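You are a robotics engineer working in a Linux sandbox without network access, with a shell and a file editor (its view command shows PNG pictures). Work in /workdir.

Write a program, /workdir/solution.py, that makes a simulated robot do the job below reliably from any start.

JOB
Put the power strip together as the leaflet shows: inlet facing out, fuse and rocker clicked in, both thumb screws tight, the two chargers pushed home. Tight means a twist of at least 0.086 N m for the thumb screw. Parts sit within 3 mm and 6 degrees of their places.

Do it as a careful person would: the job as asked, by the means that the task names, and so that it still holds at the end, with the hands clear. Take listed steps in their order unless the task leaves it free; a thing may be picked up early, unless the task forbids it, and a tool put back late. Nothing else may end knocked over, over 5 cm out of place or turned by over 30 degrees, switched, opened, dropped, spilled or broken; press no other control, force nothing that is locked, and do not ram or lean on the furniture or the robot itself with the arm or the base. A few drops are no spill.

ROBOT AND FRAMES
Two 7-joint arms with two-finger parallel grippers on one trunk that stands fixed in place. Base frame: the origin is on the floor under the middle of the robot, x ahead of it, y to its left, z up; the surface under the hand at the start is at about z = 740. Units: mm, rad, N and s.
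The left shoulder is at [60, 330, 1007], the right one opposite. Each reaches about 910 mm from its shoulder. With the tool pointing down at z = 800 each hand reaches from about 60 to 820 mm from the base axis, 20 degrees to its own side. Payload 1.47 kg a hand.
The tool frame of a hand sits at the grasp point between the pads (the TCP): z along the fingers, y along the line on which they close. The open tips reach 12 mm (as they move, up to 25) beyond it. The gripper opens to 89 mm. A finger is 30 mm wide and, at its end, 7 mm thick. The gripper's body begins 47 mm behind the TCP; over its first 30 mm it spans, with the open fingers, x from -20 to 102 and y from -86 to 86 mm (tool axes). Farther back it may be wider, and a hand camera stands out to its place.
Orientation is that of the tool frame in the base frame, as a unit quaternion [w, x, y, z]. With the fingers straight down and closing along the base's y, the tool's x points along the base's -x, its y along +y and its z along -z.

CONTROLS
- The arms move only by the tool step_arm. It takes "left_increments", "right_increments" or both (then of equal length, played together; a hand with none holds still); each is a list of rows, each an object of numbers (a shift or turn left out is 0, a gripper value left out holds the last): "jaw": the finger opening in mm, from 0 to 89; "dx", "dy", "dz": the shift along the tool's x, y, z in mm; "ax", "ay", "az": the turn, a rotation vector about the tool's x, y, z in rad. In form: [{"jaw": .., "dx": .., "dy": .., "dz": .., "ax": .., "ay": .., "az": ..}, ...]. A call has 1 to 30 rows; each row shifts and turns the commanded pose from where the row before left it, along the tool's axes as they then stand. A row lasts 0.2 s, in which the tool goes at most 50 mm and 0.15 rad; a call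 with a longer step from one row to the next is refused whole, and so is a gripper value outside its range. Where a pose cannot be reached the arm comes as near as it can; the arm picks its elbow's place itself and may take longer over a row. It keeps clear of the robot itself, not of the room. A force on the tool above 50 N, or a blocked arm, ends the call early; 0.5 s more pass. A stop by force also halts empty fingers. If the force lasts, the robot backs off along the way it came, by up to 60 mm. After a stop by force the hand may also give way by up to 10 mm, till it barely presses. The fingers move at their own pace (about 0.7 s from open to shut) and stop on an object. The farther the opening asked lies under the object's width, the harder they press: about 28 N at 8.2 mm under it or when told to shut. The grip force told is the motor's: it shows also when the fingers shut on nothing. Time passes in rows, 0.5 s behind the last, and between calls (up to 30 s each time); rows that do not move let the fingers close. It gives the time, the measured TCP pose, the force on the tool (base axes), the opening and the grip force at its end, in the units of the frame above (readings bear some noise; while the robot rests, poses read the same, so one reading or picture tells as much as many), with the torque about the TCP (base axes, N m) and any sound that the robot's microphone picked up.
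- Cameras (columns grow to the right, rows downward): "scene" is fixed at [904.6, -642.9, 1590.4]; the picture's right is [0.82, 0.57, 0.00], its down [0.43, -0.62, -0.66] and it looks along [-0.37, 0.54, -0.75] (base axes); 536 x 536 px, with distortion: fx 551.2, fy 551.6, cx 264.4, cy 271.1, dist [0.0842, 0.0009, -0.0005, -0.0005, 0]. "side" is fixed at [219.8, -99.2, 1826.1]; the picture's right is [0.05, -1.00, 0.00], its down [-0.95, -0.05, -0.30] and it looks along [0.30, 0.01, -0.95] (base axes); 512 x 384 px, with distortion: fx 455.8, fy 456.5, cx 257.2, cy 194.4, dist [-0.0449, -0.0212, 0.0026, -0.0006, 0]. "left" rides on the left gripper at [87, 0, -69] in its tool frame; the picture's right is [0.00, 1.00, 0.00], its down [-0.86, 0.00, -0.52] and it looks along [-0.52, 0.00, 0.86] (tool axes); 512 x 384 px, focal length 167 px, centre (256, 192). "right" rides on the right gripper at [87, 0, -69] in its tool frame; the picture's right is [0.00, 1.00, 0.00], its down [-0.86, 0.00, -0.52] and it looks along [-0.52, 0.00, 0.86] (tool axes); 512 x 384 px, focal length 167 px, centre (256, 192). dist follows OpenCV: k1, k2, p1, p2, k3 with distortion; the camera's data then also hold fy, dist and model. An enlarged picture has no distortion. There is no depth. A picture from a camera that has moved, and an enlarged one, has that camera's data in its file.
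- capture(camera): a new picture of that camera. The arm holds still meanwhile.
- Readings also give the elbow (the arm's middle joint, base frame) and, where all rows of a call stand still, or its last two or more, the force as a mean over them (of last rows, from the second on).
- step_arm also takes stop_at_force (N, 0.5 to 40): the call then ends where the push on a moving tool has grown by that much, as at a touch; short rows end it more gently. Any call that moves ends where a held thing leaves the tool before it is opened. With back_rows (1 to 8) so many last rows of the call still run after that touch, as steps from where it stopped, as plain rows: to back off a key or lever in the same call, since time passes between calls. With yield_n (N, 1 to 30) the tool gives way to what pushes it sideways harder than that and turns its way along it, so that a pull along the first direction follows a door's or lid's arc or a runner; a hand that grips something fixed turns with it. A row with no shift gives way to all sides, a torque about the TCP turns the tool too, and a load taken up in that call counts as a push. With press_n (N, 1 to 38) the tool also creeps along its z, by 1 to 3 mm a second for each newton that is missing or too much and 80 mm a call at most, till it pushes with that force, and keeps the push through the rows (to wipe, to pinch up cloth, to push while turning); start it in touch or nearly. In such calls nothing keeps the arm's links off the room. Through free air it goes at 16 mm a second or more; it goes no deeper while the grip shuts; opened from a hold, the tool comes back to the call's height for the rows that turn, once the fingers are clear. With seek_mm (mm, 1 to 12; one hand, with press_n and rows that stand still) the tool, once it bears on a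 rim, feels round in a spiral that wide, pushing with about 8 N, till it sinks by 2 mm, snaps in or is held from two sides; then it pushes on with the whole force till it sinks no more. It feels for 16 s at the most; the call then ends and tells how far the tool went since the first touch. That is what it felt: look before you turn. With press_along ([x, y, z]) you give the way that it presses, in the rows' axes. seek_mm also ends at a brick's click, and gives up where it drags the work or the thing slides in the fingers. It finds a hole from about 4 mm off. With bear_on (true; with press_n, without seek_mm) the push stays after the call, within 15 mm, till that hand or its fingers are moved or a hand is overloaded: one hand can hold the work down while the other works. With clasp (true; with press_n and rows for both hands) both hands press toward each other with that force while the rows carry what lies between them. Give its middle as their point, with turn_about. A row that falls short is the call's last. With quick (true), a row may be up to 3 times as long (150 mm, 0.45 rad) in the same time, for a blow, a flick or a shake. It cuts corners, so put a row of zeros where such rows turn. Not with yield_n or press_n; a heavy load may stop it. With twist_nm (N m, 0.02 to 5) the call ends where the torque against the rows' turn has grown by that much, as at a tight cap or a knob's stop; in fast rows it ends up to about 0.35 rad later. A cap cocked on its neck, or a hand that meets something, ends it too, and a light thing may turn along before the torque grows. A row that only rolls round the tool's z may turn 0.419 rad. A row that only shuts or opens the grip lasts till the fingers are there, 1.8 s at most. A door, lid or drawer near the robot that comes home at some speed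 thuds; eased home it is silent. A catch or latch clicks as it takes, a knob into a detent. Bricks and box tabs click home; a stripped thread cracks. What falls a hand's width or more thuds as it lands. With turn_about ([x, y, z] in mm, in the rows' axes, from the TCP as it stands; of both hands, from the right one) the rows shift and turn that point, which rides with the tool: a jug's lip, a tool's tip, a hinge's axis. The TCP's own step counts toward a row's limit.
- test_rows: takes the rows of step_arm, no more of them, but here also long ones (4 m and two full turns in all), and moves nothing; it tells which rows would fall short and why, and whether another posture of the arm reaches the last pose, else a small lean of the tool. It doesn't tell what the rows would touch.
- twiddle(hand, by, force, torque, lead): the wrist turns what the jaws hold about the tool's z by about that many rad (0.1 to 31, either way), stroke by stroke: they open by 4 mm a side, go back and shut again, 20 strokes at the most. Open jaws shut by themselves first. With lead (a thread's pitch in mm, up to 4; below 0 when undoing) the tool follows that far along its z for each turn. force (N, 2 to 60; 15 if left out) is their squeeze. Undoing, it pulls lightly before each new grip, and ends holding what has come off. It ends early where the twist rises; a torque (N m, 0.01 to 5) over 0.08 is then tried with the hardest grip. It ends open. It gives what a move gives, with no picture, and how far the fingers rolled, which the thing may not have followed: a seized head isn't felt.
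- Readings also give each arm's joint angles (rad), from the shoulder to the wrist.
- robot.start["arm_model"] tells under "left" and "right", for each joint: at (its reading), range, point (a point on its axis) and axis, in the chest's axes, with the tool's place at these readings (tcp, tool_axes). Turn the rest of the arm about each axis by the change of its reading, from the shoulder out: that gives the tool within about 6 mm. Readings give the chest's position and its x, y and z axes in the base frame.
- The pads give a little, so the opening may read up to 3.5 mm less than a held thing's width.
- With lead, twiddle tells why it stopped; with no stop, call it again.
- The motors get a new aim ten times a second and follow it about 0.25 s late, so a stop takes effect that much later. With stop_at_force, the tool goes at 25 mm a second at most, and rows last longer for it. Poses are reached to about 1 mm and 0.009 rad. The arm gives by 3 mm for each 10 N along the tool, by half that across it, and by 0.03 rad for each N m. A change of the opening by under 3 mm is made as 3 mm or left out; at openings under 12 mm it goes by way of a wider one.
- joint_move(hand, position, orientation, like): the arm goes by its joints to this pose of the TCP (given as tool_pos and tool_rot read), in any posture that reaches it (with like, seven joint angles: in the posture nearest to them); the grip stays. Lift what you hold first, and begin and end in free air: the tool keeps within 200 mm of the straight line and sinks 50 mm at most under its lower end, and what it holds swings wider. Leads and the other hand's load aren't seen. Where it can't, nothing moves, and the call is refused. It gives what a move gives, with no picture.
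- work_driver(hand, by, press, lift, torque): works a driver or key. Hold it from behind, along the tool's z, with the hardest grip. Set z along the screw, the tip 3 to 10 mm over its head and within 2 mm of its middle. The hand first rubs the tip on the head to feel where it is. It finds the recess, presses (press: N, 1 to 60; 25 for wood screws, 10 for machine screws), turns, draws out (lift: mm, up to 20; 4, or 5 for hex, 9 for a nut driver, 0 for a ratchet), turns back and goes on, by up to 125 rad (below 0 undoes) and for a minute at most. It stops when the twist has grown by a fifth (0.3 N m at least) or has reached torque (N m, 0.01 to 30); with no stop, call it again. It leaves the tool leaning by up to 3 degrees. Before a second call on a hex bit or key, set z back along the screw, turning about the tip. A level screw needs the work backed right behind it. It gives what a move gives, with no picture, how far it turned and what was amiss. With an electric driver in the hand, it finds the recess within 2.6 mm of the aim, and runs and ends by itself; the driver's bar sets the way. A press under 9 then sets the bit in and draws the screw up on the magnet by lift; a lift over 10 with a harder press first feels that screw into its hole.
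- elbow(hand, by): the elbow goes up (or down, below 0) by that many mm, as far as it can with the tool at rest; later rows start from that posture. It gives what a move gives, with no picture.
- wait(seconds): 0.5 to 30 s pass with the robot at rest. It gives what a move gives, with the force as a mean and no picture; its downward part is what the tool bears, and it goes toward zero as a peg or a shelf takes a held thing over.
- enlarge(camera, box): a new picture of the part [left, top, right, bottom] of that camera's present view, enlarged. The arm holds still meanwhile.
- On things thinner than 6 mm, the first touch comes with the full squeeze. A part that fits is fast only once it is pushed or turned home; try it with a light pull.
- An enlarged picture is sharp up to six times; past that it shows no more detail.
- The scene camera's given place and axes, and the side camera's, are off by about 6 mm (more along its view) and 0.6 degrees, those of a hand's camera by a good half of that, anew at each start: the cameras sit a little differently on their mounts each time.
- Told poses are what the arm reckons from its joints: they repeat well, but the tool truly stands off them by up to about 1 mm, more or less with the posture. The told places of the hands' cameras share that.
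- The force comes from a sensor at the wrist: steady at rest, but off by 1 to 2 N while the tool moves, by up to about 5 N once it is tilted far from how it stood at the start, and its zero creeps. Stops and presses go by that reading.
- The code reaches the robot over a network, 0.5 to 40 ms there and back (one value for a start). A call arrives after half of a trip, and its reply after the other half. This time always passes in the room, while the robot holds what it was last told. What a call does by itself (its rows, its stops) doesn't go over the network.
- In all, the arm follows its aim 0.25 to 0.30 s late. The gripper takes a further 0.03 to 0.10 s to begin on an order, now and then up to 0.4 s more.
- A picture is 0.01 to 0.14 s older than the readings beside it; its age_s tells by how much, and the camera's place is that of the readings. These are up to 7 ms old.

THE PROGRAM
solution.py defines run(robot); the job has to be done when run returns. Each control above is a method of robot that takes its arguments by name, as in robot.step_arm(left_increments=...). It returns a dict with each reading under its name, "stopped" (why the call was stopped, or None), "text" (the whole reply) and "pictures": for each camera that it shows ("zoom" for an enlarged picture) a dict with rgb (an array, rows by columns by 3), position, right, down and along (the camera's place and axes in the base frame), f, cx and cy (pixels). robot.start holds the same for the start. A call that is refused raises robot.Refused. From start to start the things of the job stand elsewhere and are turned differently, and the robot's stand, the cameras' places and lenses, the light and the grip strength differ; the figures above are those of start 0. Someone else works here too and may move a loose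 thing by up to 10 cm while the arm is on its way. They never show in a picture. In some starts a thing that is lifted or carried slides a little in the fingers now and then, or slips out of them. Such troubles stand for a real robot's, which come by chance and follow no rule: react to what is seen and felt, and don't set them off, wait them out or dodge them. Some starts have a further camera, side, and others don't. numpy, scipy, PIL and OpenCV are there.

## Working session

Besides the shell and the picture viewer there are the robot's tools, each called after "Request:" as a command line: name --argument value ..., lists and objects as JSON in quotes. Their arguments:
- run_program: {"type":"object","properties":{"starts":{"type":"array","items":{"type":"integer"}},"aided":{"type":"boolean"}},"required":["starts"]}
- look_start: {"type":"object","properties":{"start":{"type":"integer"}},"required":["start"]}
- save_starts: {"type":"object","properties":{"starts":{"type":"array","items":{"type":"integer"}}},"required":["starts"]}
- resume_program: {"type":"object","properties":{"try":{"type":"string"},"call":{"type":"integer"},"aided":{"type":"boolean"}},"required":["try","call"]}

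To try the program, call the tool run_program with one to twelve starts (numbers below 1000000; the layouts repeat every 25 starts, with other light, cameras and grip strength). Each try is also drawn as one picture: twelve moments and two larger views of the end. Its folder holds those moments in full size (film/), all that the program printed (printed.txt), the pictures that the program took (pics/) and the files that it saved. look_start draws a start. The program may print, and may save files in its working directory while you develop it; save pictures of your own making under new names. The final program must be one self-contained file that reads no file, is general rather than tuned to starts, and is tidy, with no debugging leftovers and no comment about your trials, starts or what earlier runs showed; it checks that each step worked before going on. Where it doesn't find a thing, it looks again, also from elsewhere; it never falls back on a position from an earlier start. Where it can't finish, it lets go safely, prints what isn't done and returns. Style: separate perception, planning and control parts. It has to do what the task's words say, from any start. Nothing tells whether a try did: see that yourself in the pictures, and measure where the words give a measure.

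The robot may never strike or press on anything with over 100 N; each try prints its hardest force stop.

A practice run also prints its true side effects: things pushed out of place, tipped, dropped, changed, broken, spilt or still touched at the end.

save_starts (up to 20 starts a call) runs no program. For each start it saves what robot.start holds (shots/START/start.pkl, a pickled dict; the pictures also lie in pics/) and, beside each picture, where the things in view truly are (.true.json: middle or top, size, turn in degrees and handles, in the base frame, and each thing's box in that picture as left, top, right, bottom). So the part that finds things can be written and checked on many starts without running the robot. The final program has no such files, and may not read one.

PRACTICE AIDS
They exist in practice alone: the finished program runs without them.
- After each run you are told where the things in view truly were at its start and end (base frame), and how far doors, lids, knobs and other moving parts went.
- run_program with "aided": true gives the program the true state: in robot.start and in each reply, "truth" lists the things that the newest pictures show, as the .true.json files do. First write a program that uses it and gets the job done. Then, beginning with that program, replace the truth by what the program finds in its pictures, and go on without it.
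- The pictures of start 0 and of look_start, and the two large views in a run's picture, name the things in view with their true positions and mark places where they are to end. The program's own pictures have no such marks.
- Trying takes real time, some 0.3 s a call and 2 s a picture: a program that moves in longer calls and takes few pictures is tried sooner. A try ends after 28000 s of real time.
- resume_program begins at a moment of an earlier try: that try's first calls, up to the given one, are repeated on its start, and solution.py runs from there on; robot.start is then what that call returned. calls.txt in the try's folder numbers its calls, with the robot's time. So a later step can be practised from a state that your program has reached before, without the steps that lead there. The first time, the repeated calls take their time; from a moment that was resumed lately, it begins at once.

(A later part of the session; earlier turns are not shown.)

View /workdir/v/a.png

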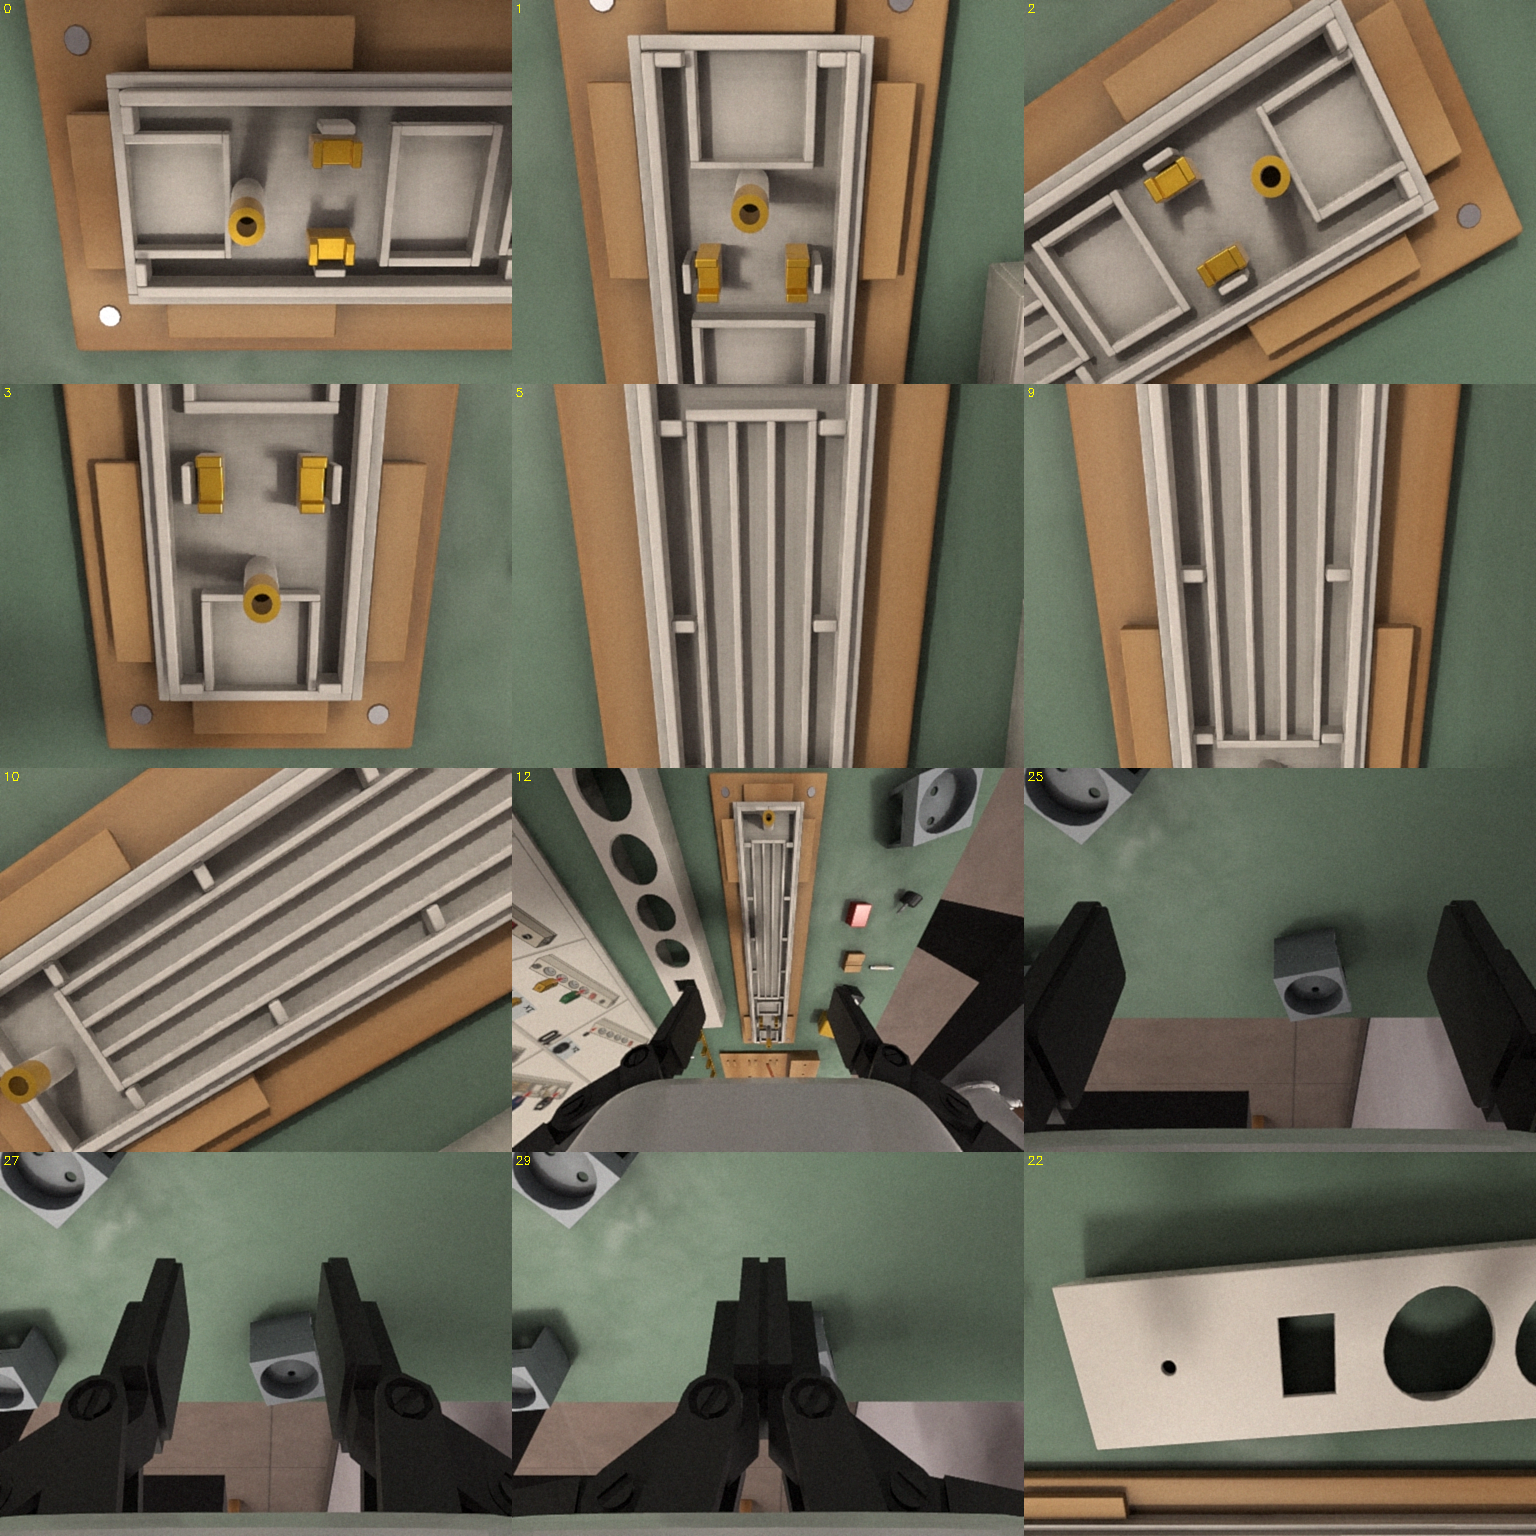

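View /workdir/v/b.png

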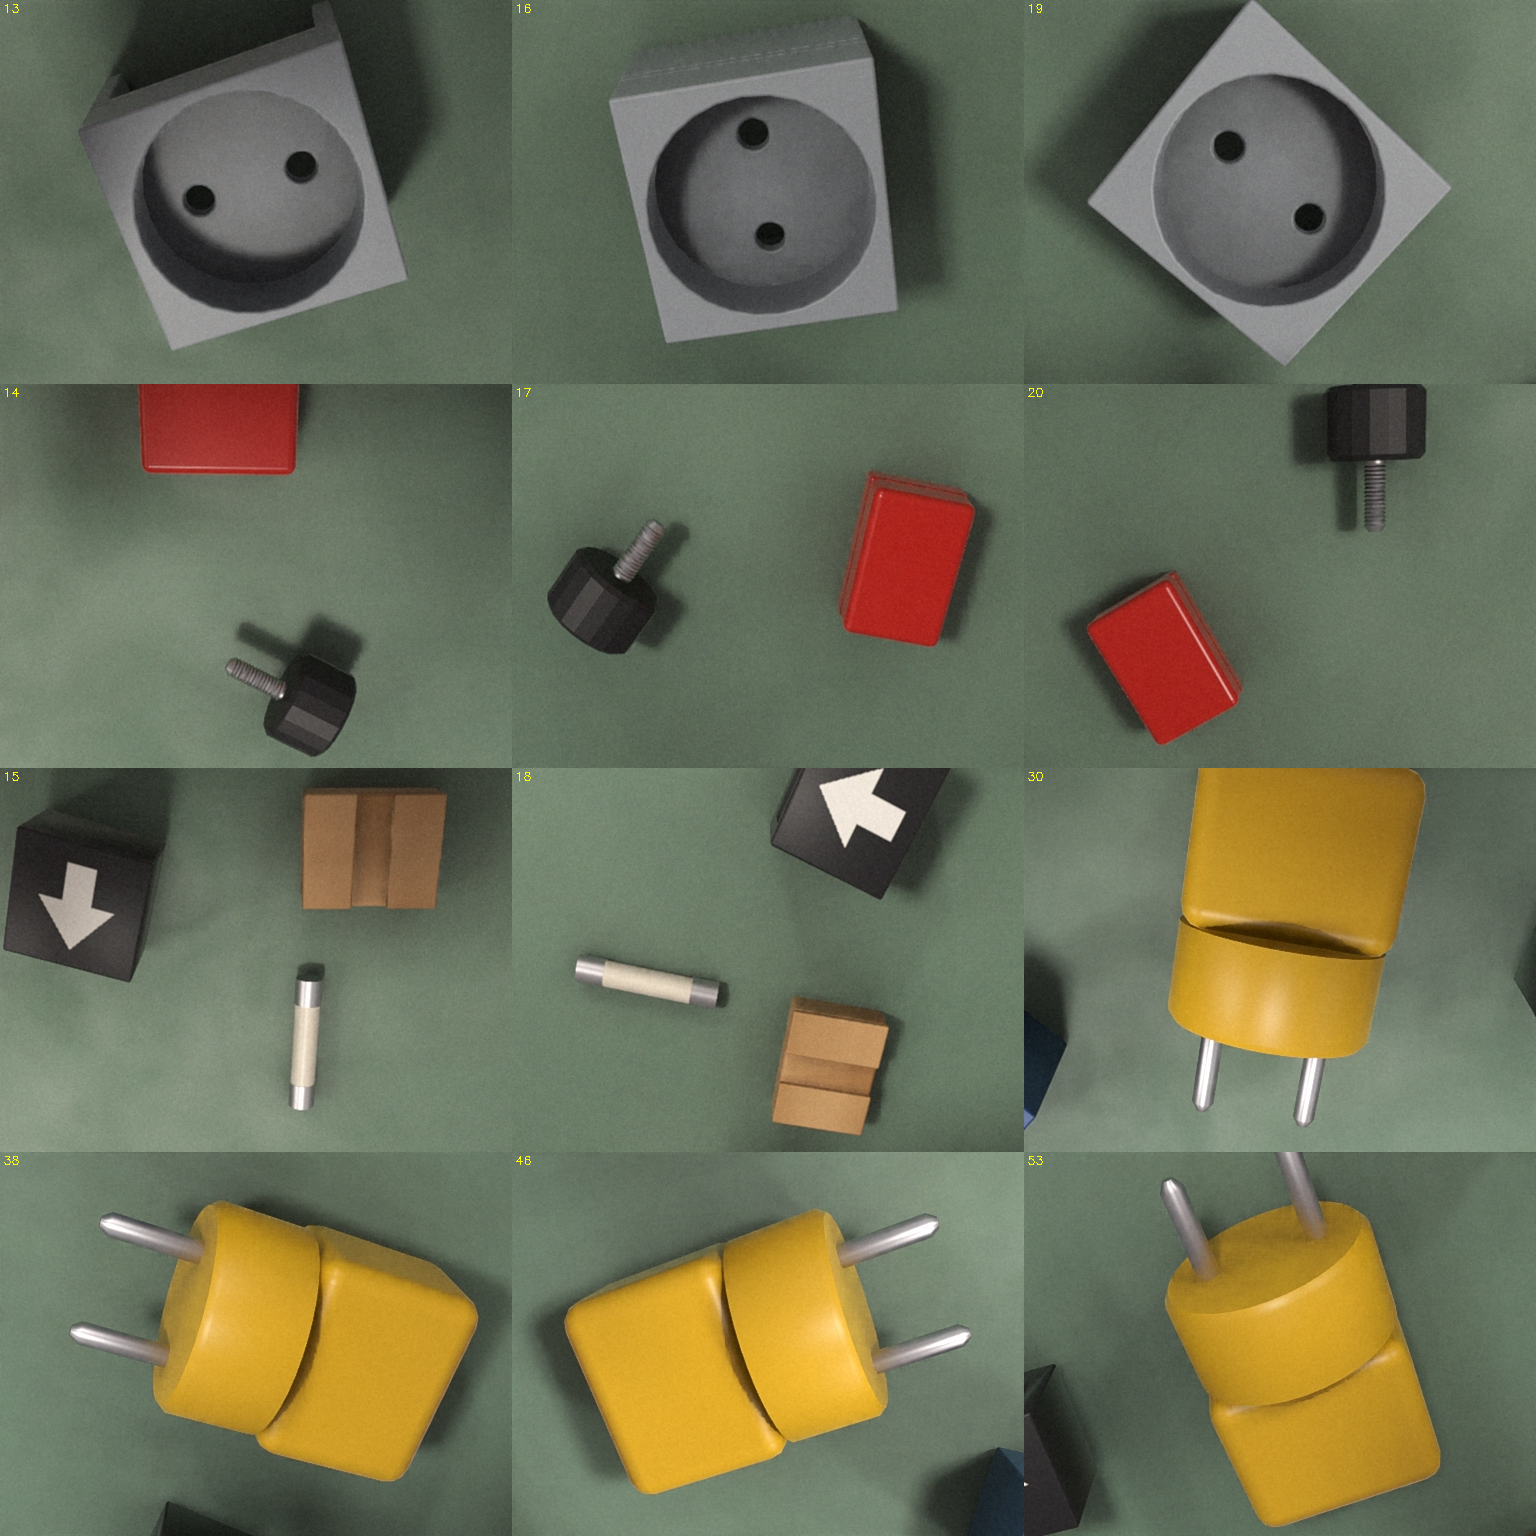

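View /workdir/v/c.png

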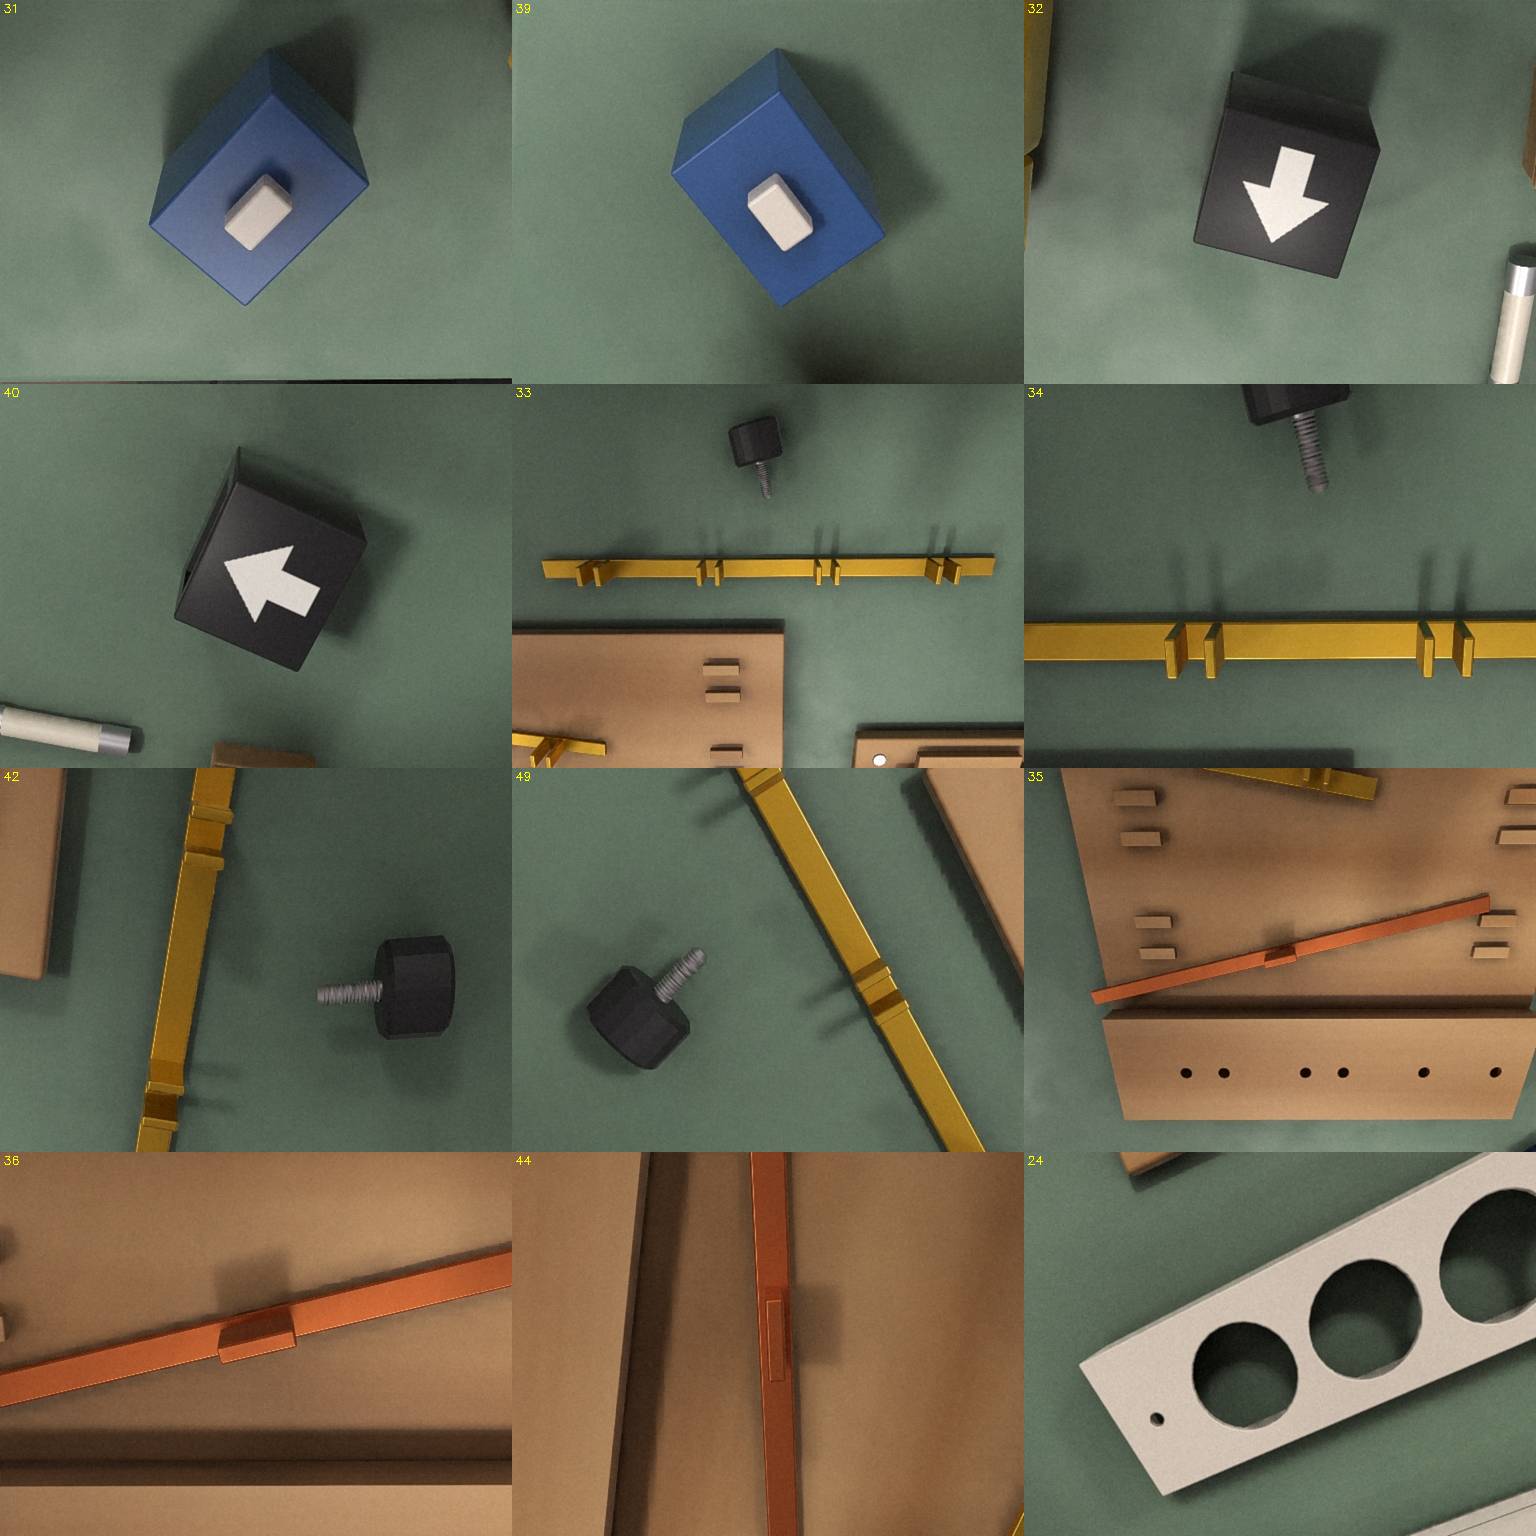

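```bash
cd /workdir
cat > dev/tri.py <<'E'
import pickle,numpy as np,cv2,json
from scipy.optimize import least_squares
from scipy.spatial.transform import Rotation as Rot
np.set_printoptions(precision=2,suppress=True,linewidth=200)
S=pickle.load(open('d1/shots.pkl','rb'))
def cam(s,c=np.zeros(6)):
    R=np.array([s['right'],s['down'],s['along']]).T
    return R@Rot.from_rotvec(c[3:]).as_matrix(),np.array(s['position'])+R@c[:3]
def proj(s,P,c=np.zeros(6)):
    R,p=cam(s,c);l=(P-p)@R
    return np.stack([s['cx']+s['f']*l[...,0]/l[...,2],s['cy']+s['f']*l[...,1]/l[...,2]],-1)
obs={'post1':{0:(246.5,227),1:(237.5,213.5),2:(247,176.5),3:(262,219.5)},
 'nailA':{0:(109.5,316),2:(445.5,215.5),3:(378,330.5)},'nailB':{0:(77,40),3:(141.5,330.5)},
 'jigc':{0:(78,350),2:(497,230),3:(412,364)},'basec':{0:(130,303),1:(116,35),2:(414,207),3:(361,316)},'basec2':{0:(107,74),1:(362,35),3:(161,316)},
 'pock':{0:(231,258),1:(179,168),2:(295,223),3:(320,210)},'pock2':{0:(229,131),1:(302,168),2:(232,108),3:(201,210)},
 'cleat':{0:(168,337),1:(76,83),2:(395,272),3:(409,277)},'lip':{0:(120,89),1:(347,52),3:(167,313)},}
K=list(obs)
def res(x):
    r=[x[:3]/3,x[3:6]/.006]
    for i,k in enumerate(K):
        for j,uv in obs[k].items(): r.append(proj(S[j],x[6+3*i:9+3*i],x[:6])-uv)
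    return np.concatenate(r)
o=least_squares(res,np.r_[np.zeros(6),np.tile([588,50,750.],len(K))]);c=o.x[:6]
print(c[:3],np.degrees(c[3:]),o.fun.std())
for i,k in enumerate(K):print(k,o.x[6+3*i:9+3*i])
def ortho(s,x0,y0,z,w,h,sc,c):
    u,v=np.meshgrid((np.arange(w*sc)+.5)/sc-w/2,(np.arange(h*sc)+.5)/sc-h/2)
    uv=proj(s,np.stack([x0-v,y0-u,0*u+z],-1),c).astype('f4')-.5
    im=cv2.remap(s['rgb'][:,:,::-1],uv[...,0],uv[...,1],cv2.INTER_CUBIC)
    return im
P=o.x[6:].reshape(-1,3);x0=(P[4,0]+P[5,0])/2;y0=(P[4,1]+P[5,1])/2-160;print(x0,y0)
L=[]
for j,u0 in((0,-105),(4,0),(8,105)):
    im=ortho(S[j],x0,y0-u0,P[6,2],150,64,8,c)
    for u in range(-180,181,10):
        X=int((u-u0+75)*8);cv2.line(im,(X,250),(X,262),(0,0,255),1);cv2.putText(im,str(u),(X+2,275),0,.4,(0,0,255))
    for v in range(-30,31,5):
        Y=256-v*8;cv2.line(im,(640,Y),(650,Y),(255,0,0),1);cv2.putText(im,str(v),(652,Y+4),0,.4,(255,0,0))
    L.append(im)
cv2.imwrite('v/a.png',np.vstack(L))
E
python dev/tri.py
```

```text
[   0.31 -113.92  176.84] [-20.86  -3.36  17.38] 35.26842851654629
post1 [582.65  48.16 657.04]
nailA [583.88  64.68 668.7 ]
nailB [607.86  58.   659.02]
jigc [584.19  67.45 674.26]
basec [581.63  64.58 664.48]
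basec2 [602.82  56.69 657.54]
pock [580.57  51.17 658.77]
pock2 [587.77  48.06 645.45]
cleat [578.55  61.04 667.8 ]
lip [601.35  55.97 658.27]
592.2288116358441 -99.36155428767157
```

View /workdir/v/a.png

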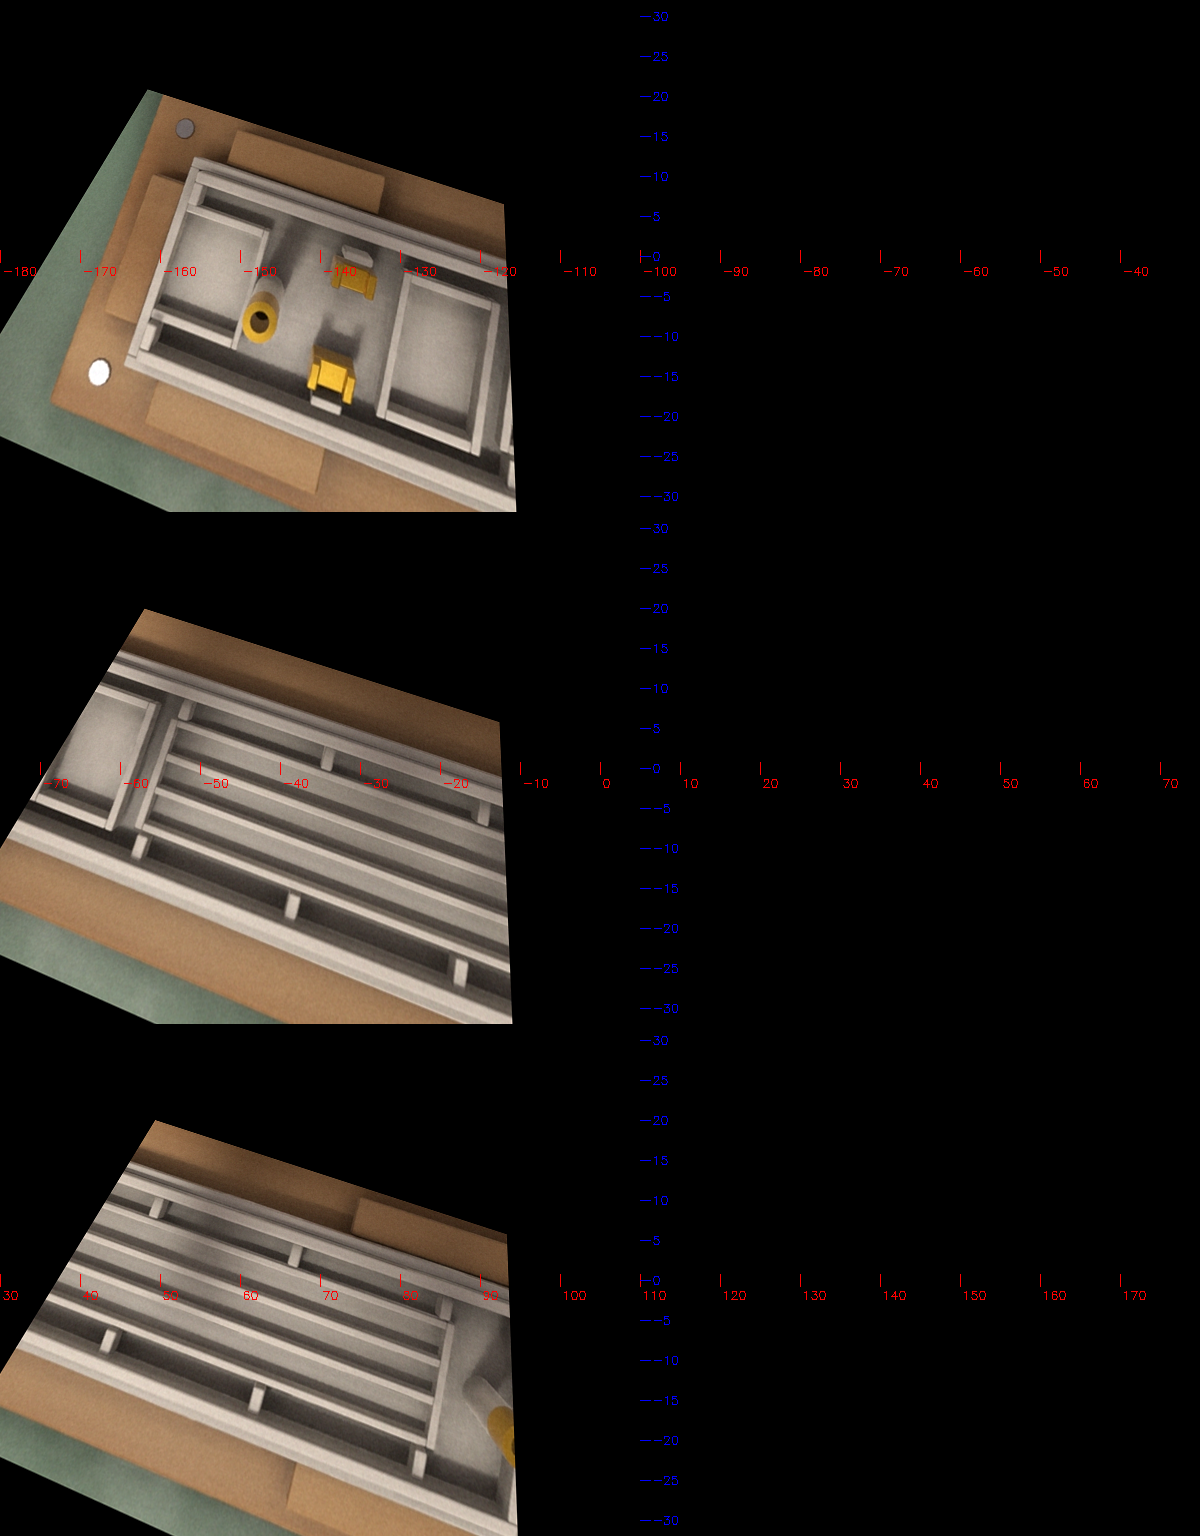

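```bash
cd /workdir; python - <<'E'
s=open('dev/tri.py').read()
a=s.index(" 'nailA'");b=s.index("K=list")
s=s[:a]+""" 'nailA':{0:(109.5,316),3:(378,330.5)},'nailB':{0:(77,40),3:(141.5,330.5),2:(445.5,215.5)},
 'jigc':{0:(78,350),3:(412,364)},'basec':{0:(130,303),1:(116,35),3:(361,316)},'basec2':{0:(107,74),1:(362,35),3:(161,316),2:(414,207)},
 'pock':{0:(231,258),1:(179,168),2:(232,108),3:(320,210)},'pock2':{0:(229,131),1:(302,168),2:(295,223),3:(201,210)},
 'cleat':{0:(168,337),1:(76,83),3:(444,277)},'lip':{0:(120,89),1:(347,52),3:(167,313)},}
"""+s[b:]
s=s.replace("150,64,8,c","140,64,8,c").replace("u0+75","u0+70")
open('dev/tri.py','w').write(s)
E
python dev/tri.py
```

```text
[4.77 2.94 0.51] [ 0.51 -0.83 -0.89] 3.705743748913445
post1 [585.61  45.76 789.31]
nailA [550.48  86.25 751.28]
nailB [619.99  87.02 751.57]
jigc [538.84  97.37 749.91]
basec [556.97  78.54 759.25]
basec2 [612.94  79.23 759.04]
pock [570.15  50.08 759.62]
pock2 [601.    50.61 758.85]
cleat [539.69  68.95 747.39]
lip [609.99  75.85 764.87]
584.9521969487496 -81.11199669052021
```

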